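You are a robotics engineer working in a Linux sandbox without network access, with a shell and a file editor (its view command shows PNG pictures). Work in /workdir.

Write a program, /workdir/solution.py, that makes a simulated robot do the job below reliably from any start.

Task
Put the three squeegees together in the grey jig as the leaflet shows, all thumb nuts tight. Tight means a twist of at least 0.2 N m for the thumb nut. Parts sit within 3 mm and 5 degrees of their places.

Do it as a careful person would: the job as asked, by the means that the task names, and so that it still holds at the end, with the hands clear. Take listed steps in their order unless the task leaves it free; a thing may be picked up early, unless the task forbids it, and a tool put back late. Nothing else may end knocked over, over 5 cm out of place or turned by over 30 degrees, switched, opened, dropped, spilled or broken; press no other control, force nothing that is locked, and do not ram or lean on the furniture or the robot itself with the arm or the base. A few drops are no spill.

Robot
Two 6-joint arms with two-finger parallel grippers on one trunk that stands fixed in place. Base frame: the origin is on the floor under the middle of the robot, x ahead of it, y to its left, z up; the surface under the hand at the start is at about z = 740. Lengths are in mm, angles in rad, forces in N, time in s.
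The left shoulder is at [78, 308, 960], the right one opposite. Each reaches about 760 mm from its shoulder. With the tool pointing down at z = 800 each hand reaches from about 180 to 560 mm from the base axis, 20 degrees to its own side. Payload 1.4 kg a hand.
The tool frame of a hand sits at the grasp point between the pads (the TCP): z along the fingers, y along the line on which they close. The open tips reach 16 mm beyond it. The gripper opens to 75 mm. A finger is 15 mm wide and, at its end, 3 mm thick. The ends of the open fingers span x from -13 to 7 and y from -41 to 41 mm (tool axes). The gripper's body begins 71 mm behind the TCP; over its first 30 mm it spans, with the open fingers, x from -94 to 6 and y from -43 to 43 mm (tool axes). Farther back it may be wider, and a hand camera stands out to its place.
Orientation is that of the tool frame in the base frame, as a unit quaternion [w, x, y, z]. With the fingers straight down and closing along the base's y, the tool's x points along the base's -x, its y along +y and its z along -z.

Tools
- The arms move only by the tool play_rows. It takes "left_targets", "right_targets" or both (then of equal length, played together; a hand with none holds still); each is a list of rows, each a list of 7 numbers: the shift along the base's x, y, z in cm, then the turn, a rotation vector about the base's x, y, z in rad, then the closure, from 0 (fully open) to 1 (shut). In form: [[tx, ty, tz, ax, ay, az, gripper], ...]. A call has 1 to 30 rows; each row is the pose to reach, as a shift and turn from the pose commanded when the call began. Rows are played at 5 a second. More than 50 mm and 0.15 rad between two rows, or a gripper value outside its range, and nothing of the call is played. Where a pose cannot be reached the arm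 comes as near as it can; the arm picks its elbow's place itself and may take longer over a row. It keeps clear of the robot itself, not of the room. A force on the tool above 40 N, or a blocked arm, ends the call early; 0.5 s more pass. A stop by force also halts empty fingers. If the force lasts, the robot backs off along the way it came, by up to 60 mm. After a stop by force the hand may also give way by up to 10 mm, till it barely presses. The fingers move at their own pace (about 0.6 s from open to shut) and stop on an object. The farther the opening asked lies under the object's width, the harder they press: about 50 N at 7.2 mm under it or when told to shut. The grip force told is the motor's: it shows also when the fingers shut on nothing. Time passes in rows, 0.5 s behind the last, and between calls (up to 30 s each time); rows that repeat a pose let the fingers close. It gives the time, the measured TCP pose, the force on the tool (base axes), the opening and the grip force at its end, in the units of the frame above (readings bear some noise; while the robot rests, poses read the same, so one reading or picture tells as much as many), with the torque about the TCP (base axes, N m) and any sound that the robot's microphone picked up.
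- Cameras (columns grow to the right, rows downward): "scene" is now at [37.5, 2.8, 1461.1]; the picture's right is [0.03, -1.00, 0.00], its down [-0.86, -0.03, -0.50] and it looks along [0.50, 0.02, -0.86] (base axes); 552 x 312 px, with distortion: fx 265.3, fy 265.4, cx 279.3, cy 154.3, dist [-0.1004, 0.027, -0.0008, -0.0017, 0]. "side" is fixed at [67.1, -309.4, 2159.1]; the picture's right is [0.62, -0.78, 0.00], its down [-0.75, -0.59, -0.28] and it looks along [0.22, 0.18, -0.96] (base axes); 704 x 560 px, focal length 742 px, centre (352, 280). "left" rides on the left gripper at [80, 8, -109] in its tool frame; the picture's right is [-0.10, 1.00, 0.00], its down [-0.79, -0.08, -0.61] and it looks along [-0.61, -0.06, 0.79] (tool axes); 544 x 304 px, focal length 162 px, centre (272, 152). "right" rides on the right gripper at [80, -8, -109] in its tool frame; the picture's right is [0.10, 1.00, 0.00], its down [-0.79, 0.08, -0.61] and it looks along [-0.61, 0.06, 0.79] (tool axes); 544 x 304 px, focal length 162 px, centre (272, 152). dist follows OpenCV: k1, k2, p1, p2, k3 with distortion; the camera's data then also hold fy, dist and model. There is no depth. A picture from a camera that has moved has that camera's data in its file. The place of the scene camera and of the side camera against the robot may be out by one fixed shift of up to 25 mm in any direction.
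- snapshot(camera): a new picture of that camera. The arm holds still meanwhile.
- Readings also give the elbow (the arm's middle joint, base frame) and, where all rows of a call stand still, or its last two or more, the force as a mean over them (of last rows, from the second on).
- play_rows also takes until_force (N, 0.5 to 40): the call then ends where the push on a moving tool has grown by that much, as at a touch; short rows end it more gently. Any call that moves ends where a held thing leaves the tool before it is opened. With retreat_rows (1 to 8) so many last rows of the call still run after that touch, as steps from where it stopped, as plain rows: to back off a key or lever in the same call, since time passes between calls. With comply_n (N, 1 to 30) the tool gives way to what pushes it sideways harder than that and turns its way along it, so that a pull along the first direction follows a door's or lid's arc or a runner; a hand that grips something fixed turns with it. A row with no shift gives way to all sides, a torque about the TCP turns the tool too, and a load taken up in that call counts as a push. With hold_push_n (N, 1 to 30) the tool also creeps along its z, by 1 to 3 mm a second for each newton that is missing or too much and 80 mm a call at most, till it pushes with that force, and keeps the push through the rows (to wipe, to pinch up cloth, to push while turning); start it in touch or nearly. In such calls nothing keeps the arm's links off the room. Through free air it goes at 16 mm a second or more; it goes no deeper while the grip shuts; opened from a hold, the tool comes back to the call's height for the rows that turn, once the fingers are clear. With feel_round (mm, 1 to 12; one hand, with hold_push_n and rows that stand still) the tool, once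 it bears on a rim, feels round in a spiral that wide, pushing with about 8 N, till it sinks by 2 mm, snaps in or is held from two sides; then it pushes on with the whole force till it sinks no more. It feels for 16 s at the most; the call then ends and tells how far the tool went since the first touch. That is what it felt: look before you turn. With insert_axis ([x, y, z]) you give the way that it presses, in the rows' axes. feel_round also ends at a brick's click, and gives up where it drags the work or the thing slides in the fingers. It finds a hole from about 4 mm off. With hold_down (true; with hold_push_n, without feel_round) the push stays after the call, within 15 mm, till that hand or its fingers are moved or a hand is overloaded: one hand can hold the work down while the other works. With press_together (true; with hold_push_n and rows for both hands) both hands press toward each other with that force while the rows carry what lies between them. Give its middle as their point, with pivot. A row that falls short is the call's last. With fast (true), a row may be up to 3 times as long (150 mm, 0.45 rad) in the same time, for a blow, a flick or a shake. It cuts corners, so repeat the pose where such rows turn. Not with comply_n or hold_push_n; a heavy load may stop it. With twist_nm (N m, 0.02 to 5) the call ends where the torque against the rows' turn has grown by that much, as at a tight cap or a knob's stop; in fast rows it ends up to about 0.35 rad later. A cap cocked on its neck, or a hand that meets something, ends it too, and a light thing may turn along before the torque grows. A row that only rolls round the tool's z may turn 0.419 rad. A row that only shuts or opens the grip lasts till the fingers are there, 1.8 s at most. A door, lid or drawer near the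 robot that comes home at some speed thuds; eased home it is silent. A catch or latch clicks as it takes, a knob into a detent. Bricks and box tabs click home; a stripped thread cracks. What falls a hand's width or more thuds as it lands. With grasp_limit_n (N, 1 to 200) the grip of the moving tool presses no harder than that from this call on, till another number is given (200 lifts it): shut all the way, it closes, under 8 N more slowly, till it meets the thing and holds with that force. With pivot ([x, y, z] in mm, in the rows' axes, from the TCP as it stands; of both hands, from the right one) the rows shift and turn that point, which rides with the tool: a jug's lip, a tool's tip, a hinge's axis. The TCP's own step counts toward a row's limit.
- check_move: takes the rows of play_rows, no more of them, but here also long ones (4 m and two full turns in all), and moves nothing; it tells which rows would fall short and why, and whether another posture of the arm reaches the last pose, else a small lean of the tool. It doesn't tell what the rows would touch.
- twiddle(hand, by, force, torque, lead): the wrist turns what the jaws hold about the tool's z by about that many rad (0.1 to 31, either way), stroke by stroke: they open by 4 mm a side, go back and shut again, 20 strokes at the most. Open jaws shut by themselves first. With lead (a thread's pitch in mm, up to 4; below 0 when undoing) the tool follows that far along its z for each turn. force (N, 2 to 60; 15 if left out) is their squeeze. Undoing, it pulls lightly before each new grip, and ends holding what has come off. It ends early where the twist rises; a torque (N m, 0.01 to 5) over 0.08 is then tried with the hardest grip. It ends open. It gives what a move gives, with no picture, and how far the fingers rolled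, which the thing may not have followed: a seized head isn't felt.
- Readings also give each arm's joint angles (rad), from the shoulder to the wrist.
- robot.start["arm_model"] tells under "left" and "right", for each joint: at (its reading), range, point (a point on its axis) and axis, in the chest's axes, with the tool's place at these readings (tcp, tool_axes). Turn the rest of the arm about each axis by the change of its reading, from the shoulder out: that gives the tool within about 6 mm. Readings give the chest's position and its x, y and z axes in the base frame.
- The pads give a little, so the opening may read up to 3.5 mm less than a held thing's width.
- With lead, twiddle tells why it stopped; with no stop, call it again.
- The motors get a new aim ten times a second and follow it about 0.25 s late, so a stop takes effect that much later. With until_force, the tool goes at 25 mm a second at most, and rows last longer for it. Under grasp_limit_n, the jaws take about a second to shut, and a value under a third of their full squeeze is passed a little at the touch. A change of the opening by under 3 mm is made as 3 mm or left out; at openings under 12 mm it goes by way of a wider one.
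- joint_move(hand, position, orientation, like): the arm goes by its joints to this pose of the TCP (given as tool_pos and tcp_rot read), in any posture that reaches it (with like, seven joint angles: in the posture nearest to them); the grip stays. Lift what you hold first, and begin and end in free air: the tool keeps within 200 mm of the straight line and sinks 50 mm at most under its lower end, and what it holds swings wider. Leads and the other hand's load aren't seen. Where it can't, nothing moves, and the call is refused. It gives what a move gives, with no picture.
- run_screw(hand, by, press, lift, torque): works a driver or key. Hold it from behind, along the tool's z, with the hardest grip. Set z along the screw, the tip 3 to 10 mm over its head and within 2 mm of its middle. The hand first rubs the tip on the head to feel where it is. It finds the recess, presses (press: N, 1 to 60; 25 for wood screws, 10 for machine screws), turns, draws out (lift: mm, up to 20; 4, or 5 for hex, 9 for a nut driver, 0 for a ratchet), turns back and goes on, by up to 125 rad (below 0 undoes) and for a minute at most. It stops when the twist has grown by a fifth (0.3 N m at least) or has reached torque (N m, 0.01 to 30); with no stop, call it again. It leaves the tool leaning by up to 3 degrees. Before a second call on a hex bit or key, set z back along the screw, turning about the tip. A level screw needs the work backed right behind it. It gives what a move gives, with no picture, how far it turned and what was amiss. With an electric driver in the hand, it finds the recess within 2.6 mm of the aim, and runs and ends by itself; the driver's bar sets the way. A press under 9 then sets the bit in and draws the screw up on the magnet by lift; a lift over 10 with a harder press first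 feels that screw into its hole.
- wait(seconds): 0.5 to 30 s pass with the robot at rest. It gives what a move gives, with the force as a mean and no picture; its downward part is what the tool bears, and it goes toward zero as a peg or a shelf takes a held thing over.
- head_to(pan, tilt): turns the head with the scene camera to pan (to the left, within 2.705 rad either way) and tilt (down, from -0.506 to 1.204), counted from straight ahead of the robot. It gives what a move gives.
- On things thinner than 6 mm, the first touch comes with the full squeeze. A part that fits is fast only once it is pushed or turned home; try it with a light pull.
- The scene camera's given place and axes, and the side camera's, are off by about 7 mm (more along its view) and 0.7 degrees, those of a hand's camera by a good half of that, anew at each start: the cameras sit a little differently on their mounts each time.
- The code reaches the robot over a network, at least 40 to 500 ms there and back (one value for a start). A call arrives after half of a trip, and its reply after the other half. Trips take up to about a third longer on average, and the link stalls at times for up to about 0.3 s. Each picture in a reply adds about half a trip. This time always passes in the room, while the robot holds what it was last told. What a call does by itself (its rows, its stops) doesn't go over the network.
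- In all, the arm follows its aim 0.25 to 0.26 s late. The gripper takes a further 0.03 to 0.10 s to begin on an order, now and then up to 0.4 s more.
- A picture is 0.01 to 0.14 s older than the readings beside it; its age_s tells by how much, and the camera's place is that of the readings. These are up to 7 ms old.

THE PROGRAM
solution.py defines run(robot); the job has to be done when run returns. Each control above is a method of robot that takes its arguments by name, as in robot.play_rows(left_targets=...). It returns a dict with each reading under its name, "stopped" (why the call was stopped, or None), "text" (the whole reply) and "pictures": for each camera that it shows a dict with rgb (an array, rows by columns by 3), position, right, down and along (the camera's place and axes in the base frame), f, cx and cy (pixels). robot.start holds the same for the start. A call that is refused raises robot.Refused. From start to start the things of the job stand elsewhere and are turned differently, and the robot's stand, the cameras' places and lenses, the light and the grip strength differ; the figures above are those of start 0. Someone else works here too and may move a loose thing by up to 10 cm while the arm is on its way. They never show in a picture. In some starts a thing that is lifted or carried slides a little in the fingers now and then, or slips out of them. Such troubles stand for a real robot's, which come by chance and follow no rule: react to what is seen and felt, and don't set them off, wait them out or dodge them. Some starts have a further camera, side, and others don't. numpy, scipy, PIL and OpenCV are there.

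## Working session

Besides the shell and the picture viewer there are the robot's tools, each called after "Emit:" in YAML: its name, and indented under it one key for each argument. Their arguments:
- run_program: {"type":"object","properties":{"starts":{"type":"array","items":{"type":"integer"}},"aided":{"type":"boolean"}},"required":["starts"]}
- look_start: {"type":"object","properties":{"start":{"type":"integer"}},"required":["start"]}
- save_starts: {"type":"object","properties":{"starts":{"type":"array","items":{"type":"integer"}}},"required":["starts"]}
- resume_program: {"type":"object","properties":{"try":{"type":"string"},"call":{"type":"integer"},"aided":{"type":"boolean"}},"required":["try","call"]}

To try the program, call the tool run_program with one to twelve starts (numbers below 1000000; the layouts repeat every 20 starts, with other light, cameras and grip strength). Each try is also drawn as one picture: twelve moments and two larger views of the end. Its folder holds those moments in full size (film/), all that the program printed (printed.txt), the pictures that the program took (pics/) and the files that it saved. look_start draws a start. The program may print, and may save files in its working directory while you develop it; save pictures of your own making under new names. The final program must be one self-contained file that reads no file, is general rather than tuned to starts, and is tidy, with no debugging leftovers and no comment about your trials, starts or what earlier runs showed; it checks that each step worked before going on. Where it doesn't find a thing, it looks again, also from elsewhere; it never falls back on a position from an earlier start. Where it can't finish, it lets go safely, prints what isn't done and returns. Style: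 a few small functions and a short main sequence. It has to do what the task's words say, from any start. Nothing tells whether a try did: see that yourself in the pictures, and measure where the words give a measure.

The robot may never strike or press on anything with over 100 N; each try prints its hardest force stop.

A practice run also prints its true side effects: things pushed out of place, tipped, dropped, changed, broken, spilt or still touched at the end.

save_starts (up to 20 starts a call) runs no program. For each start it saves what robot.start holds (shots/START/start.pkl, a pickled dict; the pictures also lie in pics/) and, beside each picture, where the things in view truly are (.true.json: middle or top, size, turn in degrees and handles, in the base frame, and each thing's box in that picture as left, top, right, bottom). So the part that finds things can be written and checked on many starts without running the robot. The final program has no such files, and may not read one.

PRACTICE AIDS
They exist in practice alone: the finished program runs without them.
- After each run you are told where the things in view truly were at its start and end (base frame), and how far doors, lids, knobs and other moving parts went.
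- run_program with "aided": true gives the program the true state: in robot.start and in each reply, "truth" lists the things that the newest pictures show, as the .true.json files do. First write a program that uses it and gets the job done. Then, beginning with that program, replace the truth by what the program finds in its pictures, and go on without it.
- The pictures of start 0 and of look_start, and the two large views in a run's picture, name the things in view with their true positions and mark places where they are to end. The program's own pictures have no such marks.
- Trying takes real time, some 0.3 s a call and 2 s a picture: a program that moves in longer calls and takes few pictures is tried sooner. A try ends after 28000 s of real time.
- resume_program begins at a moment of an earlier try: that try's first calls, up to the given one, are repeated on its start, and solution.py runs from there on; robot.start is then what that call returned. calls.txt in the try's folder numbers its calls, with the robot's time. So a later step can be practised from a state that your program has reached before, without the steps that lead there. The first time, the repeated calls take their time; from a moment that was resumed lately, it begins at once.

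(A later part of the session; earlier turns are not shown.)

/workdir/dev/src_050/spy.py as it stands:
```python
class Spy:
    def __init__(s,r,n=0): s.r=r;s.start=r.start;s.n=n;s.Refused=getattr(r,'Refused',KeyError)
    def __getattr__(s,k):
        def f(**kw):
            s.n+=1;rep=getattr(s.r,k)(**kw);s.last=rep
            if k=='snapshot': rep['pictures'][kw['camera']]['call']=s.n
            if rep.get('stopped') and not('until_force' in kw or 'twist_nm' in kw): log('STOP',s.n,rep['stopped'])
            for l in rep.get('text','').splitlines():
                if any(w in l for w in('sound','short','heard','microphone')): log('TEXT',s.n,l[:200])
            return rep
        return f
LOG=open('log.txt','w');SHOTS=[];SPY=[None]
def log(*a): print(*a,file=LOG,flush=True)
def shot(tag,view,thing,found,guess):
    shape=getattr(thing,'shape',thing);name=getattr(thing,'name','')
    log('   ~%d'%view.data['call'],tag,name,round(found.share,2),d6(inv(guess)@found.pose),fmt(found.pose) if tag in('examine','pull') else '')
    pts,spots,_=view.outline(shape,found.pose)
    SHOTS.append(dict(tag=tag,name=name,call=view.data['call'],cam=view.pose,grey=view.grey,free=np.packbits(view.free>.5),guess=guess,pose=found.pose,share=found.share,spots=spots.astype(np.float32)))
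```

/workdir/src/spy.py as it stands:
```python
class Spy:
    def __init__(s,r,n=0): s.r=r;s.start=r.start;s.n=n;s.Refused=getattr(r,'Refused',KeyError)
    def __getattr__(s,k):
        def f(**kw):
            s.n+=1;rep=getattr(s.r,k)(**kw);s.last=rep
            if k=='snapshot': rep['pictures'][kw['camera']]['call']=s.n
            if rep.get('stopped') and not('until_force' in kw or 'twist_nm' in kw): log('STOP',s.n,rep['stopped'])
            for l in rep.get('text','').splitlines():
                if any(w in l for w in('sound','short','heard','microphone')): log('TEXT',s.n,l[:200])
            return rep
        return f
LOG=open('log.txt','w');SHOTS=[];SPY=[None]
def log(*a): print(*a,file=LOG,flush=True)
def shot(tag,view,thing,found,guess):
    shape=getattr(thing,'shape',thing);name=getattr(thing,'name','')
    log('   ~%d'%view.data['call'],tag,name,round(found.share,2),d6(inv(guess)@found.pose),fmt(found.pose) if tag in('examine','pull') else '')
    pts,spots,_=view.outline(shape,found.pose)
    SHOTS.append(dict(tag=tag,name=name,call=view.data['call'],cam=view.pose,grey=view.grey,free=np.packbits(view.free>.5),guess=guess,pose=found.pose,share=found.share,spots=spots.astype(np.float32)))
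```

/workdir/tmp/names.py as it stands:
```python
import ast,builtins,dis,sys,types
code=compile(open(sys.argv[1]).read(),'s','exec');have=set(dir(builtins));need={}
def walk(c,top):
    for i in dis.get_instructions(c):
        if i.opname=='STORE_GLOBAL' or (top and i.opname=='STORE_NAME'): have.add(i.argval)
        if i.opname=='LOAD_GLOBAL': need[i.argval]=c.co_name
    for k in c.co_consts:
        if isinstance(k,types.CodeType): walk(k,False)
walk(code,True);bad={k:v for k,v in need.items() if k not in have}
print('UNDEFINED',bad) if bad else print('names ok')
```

View /workdir/tmp/m.png

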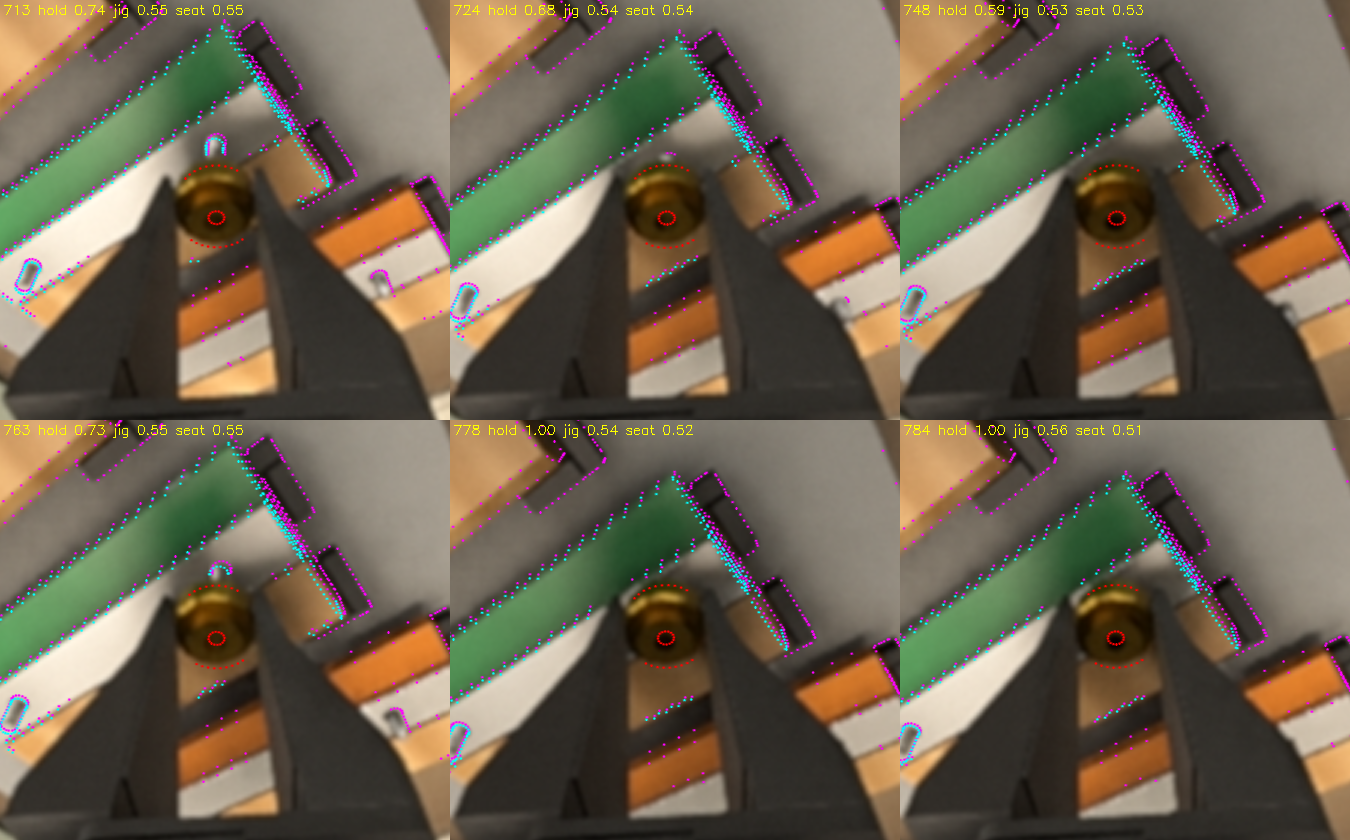

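```bash
cd /workdir; awk '/CHECKPOINT 905/{f=1} f' runs/050_start818/log.txt | grep -v "settled\|beyond\|^jig\|gripped\|  step\|  stroke" | head -96 | cut -c1-190; grep -B2 -A3 "a place is out" runs/050_start811/log.txt | cut -c1-200
```

```text
CHECKPOINT 905
== tighten medium squeegee's right nut t 1604.9
   ~909 jig  0.66 [-1.7 -0.3 -0.4 | 0.1 0.4 -0.0] 
   ~909 seat  0.56 [0.2 0.7 -0.0 | 0.0 0.0 -0.1] 
   ~911 jig  0.64 [-0.1 0.1 0.3 | -0.0 -0.0 0.0] 
   ~911 seat  0.58 [0.3 0.8 -0.1 | 0.0 0.0 0.1] 
  lowered [0.5 0.6 0.8 | 0.2 0.1 -0.2] [-0.8  0.5 -0.8] False
TEXT 983 right hand out of reach, approached as far as the arm can: row 1 (row 1: the arm can't take that pose from this posture; short by 0.0 mm and 0.052 rad)
   ~985 jig  0.69 [-0.0 -1.5 0.3 | -0.4 0.0 0.0] 
   ~985 seat  0.74 [-0.1 0.0 -0.0 | 0.0 0.0 -0.0] 
   ~985 seated medium squeegee's right nut 0.67 [-0.0 -0.4 0.4 | 0.1 -1.4 0.0] 
CHECKPOINT 986
== place long squeegee's left nut t 1819.0
  spotted (312.0 382.0 749.0 y0.0 t0.0 0.0)
   ~993 examine long squeegee's left nut 0.15 [1.1 -4.9 9.2 | -69.3 69.3 69.3] (313.1 377.1 758.2 y90.0 t0.0 90.0)
   ~995 examine long squeegee's left nut 0.17 [1.1 -4.9 9.2 | -69.3 69.3 69.3] (313.1 377.1 758.2 y90.0 t0.0 90.0)
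 plan long squeegee's left nut left 26 (313.1 387.5 766.4 y90.0 t-0.0 10.0) (321.0 306.0 754.3 y77.0 t0.0 50.0) (321.6 308.6 767.3 y77.0 t0.0 -30.0) 1.24
   ~1000 pick long squeegee's left nut 0.75 [2.5 0.1 0.5 | 0.3 -0.1 -0.0] 
   ~1002 pick long squeegee's left nut 0.75 [2.6 -0.1 -0.1 | 0.1 0.0 -0.0] 
  lowered [-0.2 -0.2 0.4 | 0.1 -0.0 0.2] [0.2 1.  0.4] False
  lowered [2.6 0.3 5.8 | -0.1 0.3 -0.2] [ 1.4 -0.3  1.2] True
== place long squeegee's left nut t 1872.4
  spotted (321.0 306.0 754.3 y77.0 t0.0 50.0)
   ~1015 examine long squeegee's left nut 0.27 [0.1 -3.3 -4.2 | 33.5 -42.1 -71.8] (323.5 302.2 751.6 y0.0 t0.0 0.0)
   ~1017 examine long squeegee's left nut 0.29 [0.1 -3.3 -4.2 | 33.5 -42.1 -71.8] (323.5 302.2 751.6 y0.0 t0.0 0.0)
 plan long squeegee's left nut left 26 (321.6 302.9 771.6 y-20.0 t-0.0 -0.0) (463.2 19.9 775.9 y-108.5 t0.0 -0.0) (463.9 21.9 795.9 y-108.5 t0.0 -0.0) 0.14
   ~1019 pick long squeegee's left nut 0.75 [0.9 -0.8 -2.3 | -0.1 -0.0 0.0] 
   ~1021 pick long squeegee's left nut 0.84 [1.0 -0.2 -1.4 | 0.1 0.0 0.0] 
  lowered [-0.3 0.5 0.9 | 0.0 0.0 -0.1] [-0.6  0.3  1.2] False
   ~1026 hold long squeegee's left nut 1.0 [1.7 0.0 0.0 | -0.0 -0.0 -0.0] 
   ~1026 jig  0.67 [-0.9 0.3 0.5 | -0.1 -0.0 0.2] 
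   ~1026 seat  0.59 [0.0 -0.2 -0.0 | 0.0 0.0 0.0] 
  lowered [0.0 0.1 6.1 | -0.1 0.0 0.0] [-1.4  0.8 -0.5] True
  felt 14.1
   ~1033 hold long squeegee's left nut 1.0 [0.1 0.0 0.0 | -0.0 -0.0 -0.0] 
   ~1033 jig  0.66 [1.2 -1.5 1.1 | 0.0 -0.1 -0.2] 
   ~1033 seat  0.65 [-0.0 -0.1 -0.1 | 0.0 0.0 -0.0] 
  lowered [0.7 0.4 2.0 | -0.0 0.0 0.1] [-0.2  1.   1. ] False
   ~1036 hold long squeegee's left nut 1.0 [0.2 -0.0 0.0 | -0.0 -0.0 -0.0] 
   ~1036 jig  0.64 [-0.2 0.7 -1.3 | 0.0 0.0 0.1] 
   ~1036 seat  0.65 [-0.2 -0.0 -0.0 | 0.0 0.0 -0.1] 
  down 1.39 6.2 [1.4 0.0 6.2 | -0.0 0.0 0.0]
   ~1040 jig  0.69 [0.3 -0.3 -0.0 | -0.0 0.0 -0.0] 
   ~1040 seat  0.59 [-0.3 0.0 -0.0 | 0.0 0.0 -0.1] 
   ~1040 seated long squeegee's left nut 0.73 [0.0 -0.3 5.3 | 0.0 1.7 -0.0] 
CHECKPOINT 1041
== tighten long squeegee's left nut t 1919.5
   ~1043 jig  0.62 [-1.1 2.5 0.2 | -0.0 0.1 0.1] 
   ~1043 seat  0.48 [0.0 -0.1 0.2 | 0.0 -0.1 -0.0] 
   ~1045 jig  0.59 [0.2 -0.2 -0.3 | -0.1 -0.0 -0.0] 
   ~1045 seat  0.47 [0.1 -0.4 0.3 | 0.0 -0.1 0.1] 
  lowered [-0.1 0.8 1.1 | 0.1 -0.2 -0.1] [0.8 0.  0.9] False
   ~1115 jig  0.72 [-0.5 -0.9 -0.9 | 0.1 0.9 -0.1] 
   ~1115 seat  0.68 [0.2 0.5 0.0 | 0.0 0.0 -0.3] 
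   ~1115 seated long squeegee's left nut 0.7 [-0.0 -0.2 1.4 | 0.1 -0.9 0.0] 
CHECKPOINT 1116
== place long squeegee's right nut t 2122.0
  spotted (262.0 196.0 749.0 y0.0 t0.0 0.0)
   ~1123 examine long squeegee's right nut 0.25 [8.9 1.4 -0.2 | -85.6 7.5 148.2] (270.9 197.4 748.8 y170.0 t-0.0 60.0)
   ~1125 examine long squeegee's right nut 0.26 [8.9 1.4 -0.2 | -85.6 7.5 148.2] (270.9 197.4 748.8 y170.0 t-0.0 60.0)
 plan long squeegee's right nut left 26 (259.6 199.4 762.3 y-10.0 t0.0 -0.0) (327.0 164.0 752.3 y-20.0 t-0.0 -30.0) (324.0 165.1 769.7 y-20.0 t0.0 30.0) 0.91
   ~1130 pick long squeegee's right nut 0.62 [-1.0 -0.2 -0.0 | -0.0 -0.2 -0.0] 
   ~1133 pick long squeegee's right nut 0.58 [-0.1 -0.8 0.1 | -0.0 -0.1 -0.0] 
  lowered [-0.0 1.4 0.3 | 0.1 0.1 -0.2] [-0.4  0.   1.3] False
  lowered [-1.7 0.8 3.6 | 0.2 0.1 -0.1] [ 0.2 -0.2 -0.3] True
== place long squeegee's right nut t 2180.1
  spotted (327.0 164.0 752.3 y-20.0 t-0.0 -30.0)
   ~1146 examine long squeegee's right nut 0.26 [1.1 2.1 -2.5 | 5.2 29.7 19.5] (329.8 165.2 750.7 y0.0 t0.0 0.0)
   ~1148 examine long squeegee's right nut 0.28 [1.1 2.1 -2.5 | 5.2 29.7 19.5] (329.8 165.2 750.7 y0.0 t0.0 0.0)
 plan long squeegee's right nut right 26 (329.6 165.5 770.9 y-60.0 t0.0 10.0) (467.0 -120.1 776.1 y-48.6 t-0.0 -0.0) (466.7 -119.8 796.3 y-48.6 t-0.0 10.0) 0.76
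   ~1152 pick long squeegee's right nut 0.8 [0.5 1.6 0.2 | -0.1 0.0 -0.0] 
   ~1155 pick long squeegee's right nut 0.66 [-0.0 -0.8 -1.4 | -0.0 -0.0 -0.0] 
   ~1157 pick long squeegee's right nut 0.64 [0.1 0.4 -0.8 | 0.0 -0.0 -0.0] 
  lowered [0.2 -0.2 -0.2 | -0.1 -0.1 -0.1] [2.  1.7 0.2] False
   ~1162 hold long squeegee's right nut 0.75 [0.2 0.1 0.0 | 0.0 -0.0 -0.0] 
   ~1162 jig  0.72 [-0.1 -1.1 1.8 | -1.3 -0.2 -0.1] 
   ~1162 seat  0.73 [0.5 0.2 -0.1 | 0.0 0.0 0.0] 
  lowered [-1.5 0.9 8.1 | 0.1 0.2 -0.1] [-1.4 -1.4  0.5] True
  felt 16.1
   ~1168 hold long squeegee's right nut 0.77 [-7.7 -0.3 0.0 | 0.0 -0.0 0.0] 
   ~1168 jig  0.7 [1.3 0.9 1.6 | 0.1 -0.1 -0.1] 
   ~1168 seat  0.76 [0.3 0.3 0.0 | 0.0 0.0 0.1] 
  lowered [-2.3 -0.7 8.3 | -0.0 0.4 -0.0] [-0.4 -0.6 -0.7] True
   ~1173 hold long squeegee's right nut 0.64 [0.6 -0.2 0.0 | 0.0 -0.0 0.0] 
   ~1173 jig  0.81 [-1.4 -1.3 -2.5 | 0.6 0.3 0.3] 
   ~1173 seat  0.92 [0.4 0.1 -0.1 | 0.0 -0.0 -0.0] 
  down 9.37 13.7 [9.3 -0.4 13.8 | -0.7 0.6 -0.2]
  lowered [-0.2 0.1 3.3 | 0.1 -0.2 0.0] [-1.6  0.1 -1. ] True
   ~1180 hold long squeegee's right nut 0.64 [-7.5 -0.0 -0.0 | 0.0 0.0 0.0] 
   ~1180 jig  0.65 [-0.2 -0.2 1.6 | -0.7 -0.2 -0.1] 
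   ~1180 seat  0.71 [0.3 0.5 -0.1 | 0.0 0.0 0.2] 
  down 7.74 5.6 [-7.8 -0.4 5.5 | 0.8 -0.5 -0.1]
  lowered [-1.6 -0.9 10.1 | -0.1 0.5 0.2] [-0.6 -0.4 -0.8] True
   ~1187 hold long squeegee's right nut 0.64 [-3.7 -0.4 -0.0 | 0.0 0.0 0.0] 
   ~1187 jig  0.52 [0.8 -0.3 -2.7 | 1.1 -0.0 0.3] 
   ~1187 seat  0.18 [-0.3 1.5 0.0 | -0.0 -0.0 -0.4] 
  down 3.82 22.3 [2.7 -0.7 11.6 | 0.2 -11.3 -0.0]
  lowered [-0.1 -0.3 1.8 | -0.2 0.3 0.2] [-0.6 -0.4 -0.5] True
TROUBLE a place is out of the right arm's reach
== place medium bar t 761.3
jig (384.4 87.1 740.0 y-92.5 t-0.1 -0.0) 0.72
  beyond 2.8
```

```bash
cd /workdir && wc -l src/* && cat src/e_steps*
```

```text
  485 src/a_core.py
  115 src/b_cal.py
  214 src/c_parts.py
  153 src/d_bench.py
   29 src/dbg.py
  406 src/e_steps.py
   12 src/f_main.py
    2 src/load.py
   18 src/spy.py
   11 src/x_blk.py
   18 src/x_body.py
   21 src/x_collect.py
   23 src/x_dev.py
   24 src/x_look.py
   10 src/x_nutviews.py
   17 src/x_res.py
 1558 total


# ---------------------------------------------------------------- taking and placing

def lower(arm, goal, force=4):
    """Go gently down to the goal or to a touch, and tell how far above the goal that is. A stop may be the joints'
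    friction, so it has to come twice."""
    for _ in range(3):
        before = arm.tool()[2, 3]
        if not arm.go(goal, pace=2.5, until_force=force) or before - arm.tool()[2, 3] < 1.5:
            break
    log('  lowered', d6(inv(goal @ DOWN) @ arm.tool() @ DOWN), arm.read('contact_force'), bool(arm.reply['stopped'])) #D
    return (arm.tool() - goal)[2, 3]


def approach(bench, thing, plan):
    """Bring the fingers down to their pose on a thing, looking at it on the way. Gives its pose in the tool's frame."""
    arm, pose = bench.use(plan.arm), plan.source
    log(' plan', thing.name, arm.side, plan.width, fmt(plan.source @ plan.grip @ DOWN), fmt(plan.goal), fmt(plan.goal @ plan.grip @ DOWN), round(plan.effort, 2)) #D
    bench.tried.append(pose @ plan.grip)
    arm.travel(raised(pose @ plan.grip, 2 * thing.hover), opening=plan.width and plan.width + 14)
    for _ in range(3):
        view = arm.look()
        found = locate(thing.filtered(view), thing.shape, pose, thing.stray, enough=.8)
        shot('pick', view, thing, found, pose) #D
        if found.share < thing.least_share:
            raise Trouble(f'the {thing.name} is not where it was')
        pose = thing.levelled(view, found.pose, plan.source)
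        if norm(arm.tool() - raised(pose @ plan.grip, thing.hover)) < 1.5:
            break
        arm.settle(raised(pose @ plan.grip, thing.hover))
    short = lower(arm, pose @ plan.grip, 6)
    if short > 5:
        raise Trouble(f'the fingers do not get down to the {thing.name}')
    return inv(raised(pose @ plan.grip, short)) @ pose


def grasp(arm, name, width):
    arm.go(opening=0, rest=3)
    log('  gripped', arm.read('grip_width')) #D
    check_grip(arm, name, width)


def check_grip(arm, name, width):
    if not width - 4.5 < arm.read('grip_width') < width + 2:
        raise Trouble(f'the {name} is not in the fingers')


def let_go(arm, height=30):
    arm.go(opening=min(75, arm.read('grip_width') + 12), rest=2)
    arm.go(raised(arm.tool(), height), pace=15)


def set_down(bench, part, plan, hold):
    bench.carried[part] = plan.goal
    plan.arm.travel(raised(plan.goal @ inv(hold), 15))
    lower(plan.arm, raised(plan.goal @ inv(hold), -2))
    let_go(plan.arm)


def carry(bench, part, plan, deliver):
    """Take the part and deliver it. If that fails with the part in the fingers, it goes back to where it was."""
    hold = approach(bench, part, plan)
    grasp(plan.arm, part.name, plan.width)
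    try:
        plan.arm.go(raised(plan.arm.tool(), 30), pace=15)
        check_grip(plan.arm, part.name, plan.width)
        deliver(bench, part, plan, hold)
    except Trouble:
        if plan.arm.closure == 1 and plan.arm.read('grip_width') > 3:
            set_down(bench, part, replace(plan, goal=plan.source), hold)
        raise


def see_fit(bench, arm, part, hold):
    """The part's pose in the fingers, in which it may have slid, and its seat."""
    check_grip(arm, part.name, part.width)
    view = arm.look()
    found = part.fit_held(view, arm.tool() @ hold)
    shot('hold', view, part, found, arm.tool() @ hold) #D
    if found.share < .3:
        raise Trouble(f'the {part.name} does not show in the fingers')
    view.cover(part.shape.points(found.pose))
    return inv(arm.tool()) @ found.pose, bench.see_seat(view, part)


def gap(part, pose, seat):
    """How far the part's ends are from their places, at most: across and in height."""
    ends = np.outer((-1, 1), [max(part.size[0] / 2 - 20, 0), 0, 0])
    miss = apply(pose, ends) - apply(seat, ends)
    return norm(miss[:, :2], axis=1).max(), miss[:, 2].max()


def feel_height(arm, nut, hold, seat):
    """The nut's pose in the fingers, put right by a touch on its stud: it is too small to judge its distance by eye."""
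    arm.settle(raised(seat @ at(y=5), nut.rim + 8) @ inv(hold))
    lower(arm, raised(seat @ at(y=5), nut.rim - 6) @ inv(hold))
    height = gap(nut, arm.tool() @ hold, seat)[1]
    log('  felt', round(height, 1)) #D
    arm.go(raised(arm.tool(), 5))
    return hold @ at(z=nut.rim - height)


SEARCH = rigid(np.r_[np.zeros((2, 3)), spokes(4), np.zeros((1, 3)), 2 * spokes(7)] * (1.6, 1, 0))


def insert(bench, part, plan, hold):
    """Line the held part up over its seat and lower it. Where it doesn't go in, try a little to the side."""
    arm, twin = plan.arm, inv(bench.jig @ part.seat) @ plan.goal
    arm.travel(raised(plan.goal @ inv(hold), part.rim + 14))
    bench.carried[part] = plan.goal
    seen, seat = see_fit(bench, arm, part, hold)
    if isinstance(part, Nut):
        hold = seen = feel_height(arm, part, seen, seat @ twin)
    arm.go(raised(seat @ twin, part.rim + 5) @ inv(seen), pace=10)
    seen, seat = see_fit(bench, arm, part, hold)
    for aside in twin @ SEARCH:
        arm.settle(raised(seat @ aside, part.rim + 3.5) @ inv(seen))
        lower(arm, raised(seat @ aside, part.release - 1) @ inv(seen))
        seen, seat = see_fit(bench, arm, part, hold)
        across, height = gap(part, arm.tool() @ seen, seat @ twin)
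        log('  down', round(across, 2), round(height, 1), d6(inv(seat @ twin) @ arm.tool() @ seen)) #D
        if across < 3 and height < part.entered:
            if isinstance(part, Strip):
                arm.go(raised(arm.tool(), 3.5))                 # off the handle, which an opening finger would shift
            return let_go(arm)
        arm.go(raised(arm.tool(), max(4, part.rim + 4 - height)), pace=10)
    raise Trouble(f'the {part.name} does not go into its place')


def seen_gap(bench, arm, part):
    """The gap between a part that was let go and its seat."""
    view = arm.look()
    seat = bench.see_seat(view, part, part)
    found = best_fit(part.filtered(view), part.shape, [seat, raised(seat, 5)], (.5, .5, 5, .01, .04, .008), 4)
    shot('seated', view, part, found, seat) #D
    return gap(part, found.pose, seat) if found.share > .4 else (np.inf, np.inf)


def press_home(part, plan):
    """Press on a strip with the shut fingers. Tells how far above its seat it stays."""
    arm, touch = plan.arm, raised(plan.goal @ plan.grip, part.size[2] + 1)
    arm.go(raised(touch, 25), opening=0)
    height = lower(arm, raised(touch, -3), 6) - 3
    log('  pressed', round(height, 1)) #D
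    let_go(arm)
    return height


def is_seated(bench, part, plan):
    bench.use(plan.arm).travel(raised(plan.goal @ plan.grip, part.release + 30), opening=plan.width + 14)
    across, height = seen_gap(bench, plan.arm, part)
    if isinstance(part, Strip) and across < 2.8 and height > 7:
        height = press_home(part, plan)
    return across < 2.8 and height < part.slack


# ---------------------------------------------------------------- bringing things within reach

def plan_drag(bench, thing, pose, options, way, width):
    plan = bench.plan(pose[None], np.array(options), rigid([way]) @ pose, width)
    if plan is None:
        raise Trouble(f'the {thing.name} lies out of reach')
    return plan


def drag(arm, way, give, lift=0):
    """Take the fingers, and what they hold or hook, along a shift. The joints' give is made up for, up to so many mm;
    beyond that the thing is stuck, and is left there."""
    start, lag = raised(arm.tool(), lift), 0
    for shift in np.linspace(0, way, int(norm(way) / 8) + 2).tolist() + [way] * 4:
        wanted = arm.solve(rigid(shift) @ start)[0]
        if norm((arm.tool(wanted + lag) - arm.tool())[:3, 3]) > give or norm(arm.read('contact_force')) > 25:
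            log('  stuck') #D
            break
        arm.go(arm.tool(wanted + lag), pace=8, follow=0)
        lag += .6 * (wanted - arm.angles())
        log('  drag', np.array(shift), (arm.tool() - arm.tool(wanted))[:3, 3], arm.read('contact_force'), (arm.tool(wanted + lag) - arm.tool(wanted))[:3, 3]) #D
    arm.go(raised(arm.tool(), -lift), pace=10, follow=0)


def move_jig(bench, way):
    """Slide the jig by one of its nearest brackets. That end is raised a little, so as not to catch on the table's edge."""
    ahead = np.sign(bench.jig[0, 1])
    slot, options = 0 if ahead > 0 else 2, []
    for side in (-1, 1):
        outside, yaws = (10.3, [(1 - side) * np.pi / 2]) if bench.fitted else (4.5, [0, np.pi])
        options += list(grips((side * (LENGTHS[slot] / 2 + outside), SLOT_Y[slot] - 22.5 * ahead, PLATE + 1), 0, yaws, [0]))
    jig = Thing('jig', bench.work())
    plan = plan_drag(bench, jig, bench.jig, options, way, 28)
    approach(bench, jig, plan)
    grasp(plan.arm, jig.name, plan.width)
    drag(plan.arm, way, 65, lift=6)
    let_go(plan.arm, 50)


def overreach(bench, part):
    """How far the part's seat lies beyond the middle of the stretch in which the hands can work."""
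    return (bench.jig @ part.seat)[0, 3] - np.mean([arm.base[0] for arm in bench.arms]) - 305


def fetch_jig(bench, tolerance=7):
    """The far seats are beyond the hands' reach, so the jig is brought nearer."""
    jig = bench.find_jig()
    bench.home = jig if bench.home is None else bench.home
    beyond = overreach(bench, Bar(1))
    log('  beyond', round(beyond, 1)) #D
    if abs(beyond) > tolerance:
        move_jig(bench, np.array([-beyond, 0, 0]))
    return abs(beyond) <= tolerance


def return_jig(bench):
    if bench.home is None:
        return True
    way = (bench.home - bench.find_jig())[:3, 3]
    if norm(way) > 35:
        move_jig(bench, way - 20 * unit(way))
    return norm(way) <= 35


def shove(bench, part, pose):
    """Pull a far part nearer, or push one that is too near away, with the shut fingers behind its neck."""
    neck = apply(pose, part.neck)
    offset = neck[:2] - bench.nearer_arm(pose).base
    beyond = offset - unit(offset) * np.clip(norm(offset), 270, 460)
    if norm(beyond) < 25:
        raise Trouble(f'the {part.name} cannot be taken where it lies')
    frame = at(*neck, heading(beyond if isinstance(part, Nut) else pose[:2, 1] * (pose[:2, 1] @ beyond)))
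    way, tip = -min(norm(beyond), 80) * frame[:3, 0], (part.width / 2 + 16, 0, -3)
    hooks = [frame @ leaning(tip, *turn, 0) @ at(z=-TIP) for turn in grid((-90, 90), np.arange(0, 41, 5)) * DEG]
    plan = plan_drag(bench, part, pose, inv(pose) @ hooks, way, 0)
    approach(bench, part, plan)
    drag(plan.arm, way, 43)
    plan.arm.go(raised(plan.arm.tool(), 35), pace=15)


def plan_seating(bench, part, pose):
    return bench.plan(pose @ part.twins, part.grips(), bench.jig @ part.seat @ part.twins, part.width)


def good_stands(bench, part, pose):
    """Poses from which the part could be seated, the best first: on a mat or, for a strip, turned round where it is."""
    places = pose[None] if isinstance(part, Strip) else free_places(bench.overview(), part, yaw_of(bench.jig))
    stands = places if isinstance(part, Nut) else np.r_[places, places @ at(yaw=np.pi)]
    plans = filter(None, (plan_seating(bench, part, stand) for stand in stands))
    arm = bench.nearer_arm(pose)
    plans = sorted(plans, key=lambda plan: (bench.nearer_arm(plan.source) is not arm,
                                            plan.effort + norm(plan.source - pose) / 300))
    return np.array([plan.source for plan in plans]).reshape(-1, 4, 4)


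def stopovers(bench, part, pose):
    """Plans that take the part to a good stand: a handle also by a stud; a nut as upright as may be, or else
    sideways to the arm, which lets the wrist tip it up the next time."""
    stands = good_stands(bench, part, pose)
    if isinstance(part, Nut):
        level = heading(pose[2]) + np.array([-15, 0, 15, 165, 180, 195]) * DEG
        sources = pose @ (at(yaw=level) if tilt_of(pose) % np.pi > 5 * DEG else part.twins)
        neck, depth = (part.neck, 8) if tilt_of(pose) < 2 else (8 * UP, 5)
        options = grips(neck, depth, [0], np.arange(-180, 180, 5) * DEG)
        for tilt, stand in product((0, 10, 20, 30, 50, 90, 105, 110, 180), stands[:1]):
            sideways = heading(stand[:2, 3] - bench.nearer_arm(stand).base) + np.array([-75, 75]) * DEG
            goals = at(*stand[:3, 3]) @ tipped(ALL_ROUND if tilt < 40 else sideways, (-tilt * DEG, tilt * DEG))
            lift = MAT - part.shape.points(goals)[..., 2].min(-1) + 7 * (90 < tilt < 180)
            yield bench.plan(sources, options, raised(goals, lift), part.width)
    else:
        yield bench.plan(pose[None], part.grips(), stands[:3], part.width)
    if isinstance(part, Handle):
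        studs = [grips((side * STUD_X[part.slot], STUD_Y, 24), 7, (-np.pi / 2, np.pi / 2)) for side in (-1, 1)]
        for goals in (stands[:3], stands):
            yield bench.plan(pose[None], np.concatenate(studs), goals, 6)


def rearrange(bench, part, pose):
    """Make it easier to take a part to its seat."""
    seats = bench.jig @ part.seat @ part.twins
    if plans := list(filter(None, stopovers(bench, part, pose))):
        carry(bench, part, min(plans, key=lambda plan: max(plan.effort, 4)), set_down)      # the first fairly easy one
    elif bench.effort(bench.nearer_arm(pose), seats[:, None] @ part.grips()).min() == np.inf:
        move_jig(bench, np.array([-15 * np.sign(overreach(bench, part)), 0, 0]))
    else:
        shove(bench, part, pose)


# ---------------------------------------------------------------- the steps

WALL = 570                                  # the table ends at a wall, a little over so far to the left of the jig
TIGHT = .35                                 # N m: well over the 0.2 that is asked, as the wrist's reading is coarse


def prepare(bench, arm):
    jig = bench.find_jig()
    arm.wall = min(arm.wall, jig[1, 3] + WALL)
    return calibrate(arm, jig) and norm(bench.find_jig() - jig) < 6


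def place(bench, part):
    if not fetch_jig(bench, 35):
        return False
    pose = bench.find(part)
    toppled = isinstance(part, Nut) and tilt_of(pose) > 5 * DEG
    plan = None if toppled else plan_seating(bench, part, pose)
    if plan is None:
        rearrange(bench, part, pose)
        return False
    fell_in = min(gap(part, pose, seat)[0] for seat in bench.jig @ part.seat @ part.twins) < 6
    if not (fell_in and is_seated(bench, part, plan)):
        carry(bench, part, plan, insert)
        if not is_seated(bench, part, plan):
            raise Trouble(f'the {part.name} does not sit in its place')
    bench.fitted.append(part)
    return True


def line_up(bench, arm, nut):
    """Bring the open fingers round the nut. Gives the tool's poses along a stroke, which keep the wrist over it."""
    place = (bench.jig @ nut.seat)[:3, 3]
    stroke = grips((0, 0, 12), 5.5, heading(place[:2] - arm.base) + np.arange(112.5, -113, -7.5) * DEG, [10 * DEG])
    reached = arm.reaches(at(*place) @ stroke)
    stretches = np.cumsum(~reached)
    stroke = stroke[reached & (stretches == np.bincount(stretches, reached).argmax())]
    if len(stroke) < 10:
        raise Trouble(f'the {nut.name} is out of reach')
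    middle = stroke[len(stroke) // 2]
    arm.travel(at(*place + 28 * UP) @ middle, opening=40)
    for _ in range(2):
        place = bench.see_seat(arm.look(), nut)[:3, 3]
        arm.go(at(*place + 22 * UP) @ middle)
    lower(arm, at(*place) @ middle)
    return raised(at(*place) @ stroke, np.linspace(0, -1, len(stroke)))


def regrip(arm, nut, stroke):
    """Take the nut anew at the stroke's start. Gives the twist that is read while the wrist turns nothing."""
    arm.go(opening=40, rest=2)
    reached = norm(stroke[:, :3, 0] - arm.tool()[:3, 0], axis=1).argmin()
    arm.go(*stroke[reached::-1], stroke[1])
    idle = arm.read('wrist_torque')[2]
    grasp(arm, nut.name, nut.width)
    return idle


def turn_tight(arm, nut, stroke):
    """One stroke. Where the nut resists it is turned on in steps, as the hand springs back from a stop."""
    idle = regrip(arm, nut, stroke)
    stopped = arm.go(*stroke[2:], twist_nm=.25)
    log('  stroke', len(stroke), norm(stroke[:, :3, 0] - arm.tool()[:3, 0], axis=1).argmin(), round(idle, 2), arm.read('wrist_torque')[2], arm.read('contact_force'), stopped) #D
    if stopped or arm.read('wrist_torque')[2] - idle > .2:
        idle = regrip(arm, nut, stroke)
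        for pose in stroke[2:14]:
            arm.go(pose, rest=2, follow=0)
            log('   step', round(idle, 2), arm.read('wrist_torque')[2], round(yaw_of(inv(pose @ DOWN) @ arm.tool() @ DOWN) / DEG, 1), arm.read('contact_force')) #D
            if arm.read('wrist_torque')[2] - idle > TIGHT:
                for q in stroke[norm(stroke - pose, axis=(1, 2)).argmin() + 1:][:EXTRA]: #D
                    arm.go(q, rest=2, follow=0); log('   more', arm.read('wrist_torque')[2], round(yaw_of(inv(q @ DOWN) @ arm.tool() @ DOWN) / DEG, 1), arm.read('contact_force')) #D
                return True
    return False


def tighten(bench, nut):
    arm = bench.use(bench.nearer_arm(bench.jig @ nut.seat))
    stroke = line_up(bench, arm, nut)
    if not any(turn_tight(arm, nut, stroke) for _ in range(450 // len(stroke))):
        raise Trouble(f'the {nut.name} does not get tight')
    let_go(arm)
    return seen_gap(bench, arm, nut)[1] < 4


def withdraw(bench):
    for arm in bench.arms:
        arm.park()
    return True


def empty_hand(arm):
    """Let go, after lowering whatever the fingers still hold."""
    if arm.closure == 1:
        if arm.read('grip_width') > 3:
            with suppress(Trouble):
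                lower(arm, raised(arm.tool(), TABLE + TIP - arm.tool()[2, 3]))
        let_go(arm)


def persist(bench, step, *things, tries=14):
    """Repeat a step, each time with empty hands, till it tells that it is done. Tells whether it got done."""
    reason, bench.tried = 'it does not come right', []
    for _ in range(tries):
        try:
            log('==', step.__name__, *(getattr(thing, 'name', '') for thing in things), 't', max(arm.reply['clock'] for arm in bench.arms)) #D
            for arm in bench.arms:
                empty_hand(arm)
            if step(bench, *things):
                return True
        except (Trouble, bench.robot.Refused, np.linalg.LinAlgError) as trouble:
            log('TROUBLE', trouble) #D
            reason = trouble
    print('Giving up:', reason)
    return False


def all_steps(bench):
    steps = [(prepare, arm) for arm in bench.arms] + [(fetch_jig,)]
    for part in PARTS:
        steps += [(place, part), (tighten, part)] if isinstance(part, Nut) else [(place, part)]
    return steps
```

```bash
cd /workdir && cat src/c_parts* && cat build.sh dev.sh
```

```text
# ---------------------------------------------------------------- the parts

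SIZES = ('short', 'medium', 'long')
LEANS = np.arange(-35, 36, 5) * DEG
ALL_ROUND = np.arange(0, 360, 20) * DEG


def grips(place, depth, yaws=(0, np.pi), leans=LEANS):
    """Poses of the tool with its fingertips so far past a place, leaning about the line on which they close."""
    yaw, lean = grid(yaws, leans).T
    return at(*place, yaw) @ DOWN @ rigid(turn=np.outer(lean, [0, -1, 0])) @ at(2, 0, depth - TIP)


def tipped(yaws, tilts):
    yaw, tilt = grid(yaws, tilts).T
    return at(yaw=yaw) @ rigid(turn=np.outer(tilt, [0, 1, 0]))


class Thing:
    """Something that the fingers go to. They line up so far above it, by pictures in which it may stray so much and
    such a share of its edges has to show."""

    hover, stray, least_share = 22, (10, 10, 6, .02, .02, .1), .45

    def __init__(self, name, shape):
        self.name, self.shape = name, shape

    def filtered(self, view):
        return view

    def levelled(self, view, pose, earlier):
        return pose


class Part(Thing):
    """A part of one of the squeegees. Of each kind, colour and tolerance hold log(red / green), log(blue / green) and
    log(green) against the jig's grey; the fingers take its width at the neck, and reach depth past that; twins are the
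    turns at which it looks the same. Of its heights above the seat, rim is where it rests if it misses the way in, it
    is in from entered on, it is lowered to release, and after that it seems to be no higher than slack."""

    hover, stray, view_rolls, twins = 15, (8, 8, 4, .01, .01, .3), (0,), at(yaw=[0])
    hold_spread = (3, .5, 1.5, .01, .04, .008)
    slides = from_six(grid(np.arange(-24, 25, 1.5), [0], (-6, -3, 0, 3), [0], np.arange(-12, 13, 2) * DEG, [0]))
    nearby = at(*grid(np.arange(-24, 25, 3), np.arange(-24, 25, 2), (-8, 0, 8, 16, 24), np.arange(-6, 7, 2) * DEG).T)

    def __init__(self, slot, name, shape, size, seat):
        super().__init__(f'{SIZES[slot]} {name}', shape)
        self.slot, self.size, self.seat = slot, np.array(size), at(0, SLOT_Y[slot], PLATE) @ at(*seat)

    def grips(self):
        """At its middle or, short of the studs, to either side of it."""
        aside = max(STUD_X[self.slot] - 32, 0)
        return np.concatenate([grips(np.add(self.neck, (x, 0, 0)), self.depth) for x in {-aside, 0, aside}])

    def measure(self, views, rough):
        """Its pose near the rough one, or None unless both its ends show, which tells it from a longer or shorter part."""
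        view, = views
        guesses = [pose for yaw in (0, np.pi) for pose in likeliest(view, self.shape, rough @ at(yaw=yaw) @ self.nearby, 3)]
        found = fit(view, self.shape, best_fit(view, self.shape, guesses, self.spread, 5).pose, self.spread, 3)
        shot('examine', view, self, found, rough) #D
        ends = (found.met[side * found.points[:, 0] > self.size[0] / 2 - 25] for side in (-1, 1))
        if found.share > .5 and all(met.sum() > .48 * len(met) for met in ends):
            return found.pose if tilt_of(found.pose) > 3 * DEG else at(*found.pose[:3, 3], yaw_of(found.pose))

    def fit_held(self, view, guess):
        return locate(view, self.shape, guess, self.hold_spread, self.slides, .8)


class Handle(Part):
    colour, tolerance, spread = (.25, -.39, -.3), (.08, .09, .7), (20, 20, 8, .06, .08, .3)
    neck, depth, width = (0, 13, 16.5), 6.5, 30
    rim, entered, release, slack = 8, 4, 0, 3.5

    def __init__(self, slot):
        super().__init__(slot, 'handle', handle_shape(slot), (LENGTHS[slot], 56, 20), (0, 0, 0))

    def grips(self):
        """Only those at which the fingers' slanting edge stays clear of the studs."""
        options = super().grips()
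        x, _, z = apply(inv(options), [(side * STUD_X[self.slot], STUD_Y, STUD_TOP) for side in (-1, 1)]).T
        return options[((x > 0) | (x < .63 * z - 22.5)).all(0)]


class Strip(Part):
    spread, neck, depth = (20, 20, 8, .02, .04, .3), (0, 0, 3), 4


class Rubber(Strip):
    tolerance, width = (.17, .23, .5), 42
    rim, entered, release, slack = 26, 22, 13.5, 8

    def __init__(self, slot):
        super().__init__(slot, 'rubber', strip_shape(slot, 42, 7, 9), (LENGTHS[slot], 42, 7), (0, STUD_Y - 9, 8))
        self.colour = ((-.42, .4, -.3), (-.6, -.43, 0), (.39, -.76, -.1))[slot]


class Bar(Strip):
    colour, tolerance, twins, width = (0, 0, .25), (.1, .1, .17), at(yaw=[0, np.pi]), 22
    rim, entered, release, slack = 19, 15, 6.5, 8

    def __init__(self, slot):
        super().__init__(slot, 'bar', strip_shape(slot, 22, 5, 0), (LENGTHS[slot], 22, 5), (0, STUD_Y, 15))


class Nut(Part):
    colour, tolerance, twins = (.24, -.9, -.4), (.13, .2, .75), at(yaw=ALL_ROUND)
    neck, depth, width = (0, 0, 11), 7, 26
    rim, entered, release, slack = 14, 8.6, 4, 9.5
    stray, least_share, view_rolls = (8, 8, 4, .01, .01, .01), .35, (-55 * DEG, 55 * DEG)
    hold_spread = (3, .5, .01, .001, .001, .001)
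    turns = np.r_[[np.eye(4)], tipped(np.arange(0, 360, 10) * DEG, np.arange(10, 181, 10) * DEG)]

    def __init__(self, slot, side):
        name = f"squeegee's {'left' if side < 0 else 'right'} nut"
        super().__init__(slot, name, nut_shape(), (24, 24, 16), (side * STUD_X[slot], STUD_Y, 20))

    def grips(self):
        return grips(self.neck, self.depth, [0])

    def measure(self, views, rough):
        """It may lie in any way, so it is tried at all turns, and placed where the rays from the views meet."""
        middle = [*spot(views[0], self, rough[:3, 3], (30, 30), 1), rough][0][:3, 3] + 8 * UP
        for turns in (self.turns[::37], self.turns):
            scores, rays = map(np.array, zip(*(sight_nut(view, middle, turns) for view in views)))
            scores[:, 0] += 5.5                                 # in doubt it is upright
            best = scores.sum(0).argmax()
            across = np.eye(3) - rays[:, best, None] * rays[:, best, :, None]
            middle = np.linalg.solve(across.sum(0), sum(plane @ view.pose[:3, 3] for plane, view in zip(across, views)))
        for view in views: shot('examine', view, self, Fit(rigid(middle) @ turns[best] @ at(z=-8), 0, 0, np.arange(1000) < scores[views.index(view), best]), rough) #D
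        if scores[:, best].min() > 70:
            return rigid(middle) @ turns[best] @ at(z=-8)

    def filtered(self, view):
        """Its glints would pass for edges, so it is found by the outline of its colour."""
        plain = copy(view)
        plain.light = np.dstack([.2 + .3 * cv2.GaussianBlur(brass(view, .35), (0, 0), .6)] * 2)
        plain.rgb = 255 * plain.light
        return plain

    def levelled(self, view, pose, earlier):
        """One picture tells little of its distance, so it is moved along the ray towards its earlier height."""
        ray = unit((pose - view.pose)[:3, 3])
        return rigid(ray * ray[2] * (earlier - pose)[2, 3]) @ pose

    def fit_held(self, view, guess):
        """In the shade of the fingers, the rim of its dark top is what shows best."""
        top = Shape().circle((-1.1, 0, 16), 11.5, 48)
        return best_fit(view, top, guess @ at(sorted(range(-12, 13, 2), key=abs)), self.hold_spread, 2)


# In the leaflet's order. Within a step, a part comes after those that lie where it may have to be shoved.
PARTS = [kind(slot) for kind in (Handle, Rubber) for slot in range(3)] + [Bar(slot) for slot in (2, 1, 0)]
PARTS += [Nut(slot, side) for slot in range(3) for side in (-1, 1)]
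RING = spokes(24)


def likeness(view, colour, tolerance):
    """For each pixel, from 0 to 1, how like the colour it is."""
    red, green, blue = cv2.split(np.log((cv2.GaussianBlur(view.rgb, (0, 0), .6) + 8) / (view.grey + 8)))
    miss = (np.dstack([red - green, np.maximum(blue - green, -.9), np.minimum(green, .25)]) - colour) / tolerance
    return np.exp(-.5 * np.square(miss).sum(2)).astype(np.float32)


def brass(view, enough):
    """For each pixel, from 0 to 1, how like a nut's colour it is, in light or shade."""
    return np.minimum(likeness(view, Nut.colour, (*Nut.tolerance[:2], 2)) / enough, 1)


def nut_stencil(turn):
    """The outline and the hole of a nut that is turned so, seen along z, in cells of half a millimetre."""
    hub, head, hole = [(7.5, -8), (7.5, -1.5)], [(12.3, -3), (12.3, 7), (11.3, 8)], [(3, 8 * np.sign(turn[2, 2]))]
    layers = np.zeros((2, 65, 65), np.uint8)
    for layer, rings in ((0, hub), (0, head), (1, hole)):
        points = np.concatenate([radius * RING + UP * z for radius, z in rings]) @ turn.T
        cv2.fillConvexPoly(layers[layer], cv2.convexHull(np.int32(512 + 32 * points[:, 1::-1])), 255, cv2.LINE_AA, 4)
    return np.dstack(layers / np.float32(255))


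def sight_nut(view, middle, turns):
    """For each turn of a nut near the middle: how well it suits the picture at best, and on which ray it is then."""
    back, steps = unit(view.pose[:3, 3] - middle), np.linspace(-32, 32, 129)
    side = unit(np.cross(back, view.pose[:3, 1]))
    axes = np.array([side, np.cross(back, side), back])
    spots = view.pixels(middle + grid(steps, steps, [0]).reshape(129, 129, 3) @ axes)
    body = cv2.morphologyEx(sample(brass(view, .45) * view.free, spots), cv2.MORPH_CLOSE, np.ones((11, 11)))
    dark = cv2.morphologyEx(np.log(sample(view.rgb[..., 0], spots) + 10), cv2.MORPH_BLACKHAT, np.ones((15, 15)))
    layers = np.float32(np.dstack([body - .5, 6 * (np.minimum(dark, .7) - .25) * body]) / 4)
    stencils = (nut_stencil(axes @ turn[:3, :3]) for turn in turns)
    scores, cells = zip(*(cv2.minMaxLoc(cv2.matchTemplate(layers, stencil, cv2.TM_CCORR))[1::2] for stencil in stencils))
    return scores, unit(middle + (np.array(cells)[:, ::-1] / 2 - 16) @ axes[:2] - view.pose[:3, 3])


def spot(view, part, middle, span, count):
    """The likeliest rough poses of the part within span of the middle."""
    x, y, z = part.size / 2
    places, values = table_map(view, likeness(view, part.colour, part.tolerance) * view.free, middle + UP * z, span)
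    values = cv2.morphologyEx(np.minimum(1.4 * values, 1), cv2.MORPH_CLOSE, np.ones((5, 5)))
    pattern = [(.5, [(0, 0, x, y)]), (.5, [(end * (x - 7), 0, 5, y) for end in (-1, 1)]),
               (-.5, [(end * (x + 8), 0, 6, y) for end in (-1, 1)]),
               (-.5, [(0, side * (y + 7), x, 5) for side in (-1, 1)])]
    matches = match(places, values, pattern, np.arange(0, 180 if x > y else 1, 3) * DEG, count)
    return [pose @ at(z=-z) for pose, score in matches if score > .25]


def free_places(view, part, yaw):
    """Poses on the two mats at which the part would have the most room."""
    mat = np.float32(likeness(view, (-.05, -.09, -.38), (.04, .06, .35)) > .2)
    room = mat - 8 * np.float32(likeness(view, Nut.colour, Nut.tolerance) > .3)
    pattern = [(1, [(0, 0, *np.maximum(part.size[:2] / 2 + 10, 42))])]
    maps = (table_map(view, room, (425, y, MAT), (160, 240)) for y in (330, -330))
    poses, scores = map(np.array, zip(*(found for pair in maps for found in match(*pair, pattern, [yaw], 16))))
    return poses[scores > scores.max() - .04]
#!/bin/bash
# the final file
cd /workdir; cat src/[a-f]_*.py | grep -v '#D$' > solution.py; python3 tmp/names.py solution.py
#!/bin/bash
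cd /workdir; (cat src/[a-e]_*.py src/dbg.py src/spy.py; echo 'RESUME=None;SKIP=();STOP=99;TRIES=14;EXTRA=0'; echo "$2"; cat src/x_$1.py) > solution.py; python3 tmp/names.py solution.py
```

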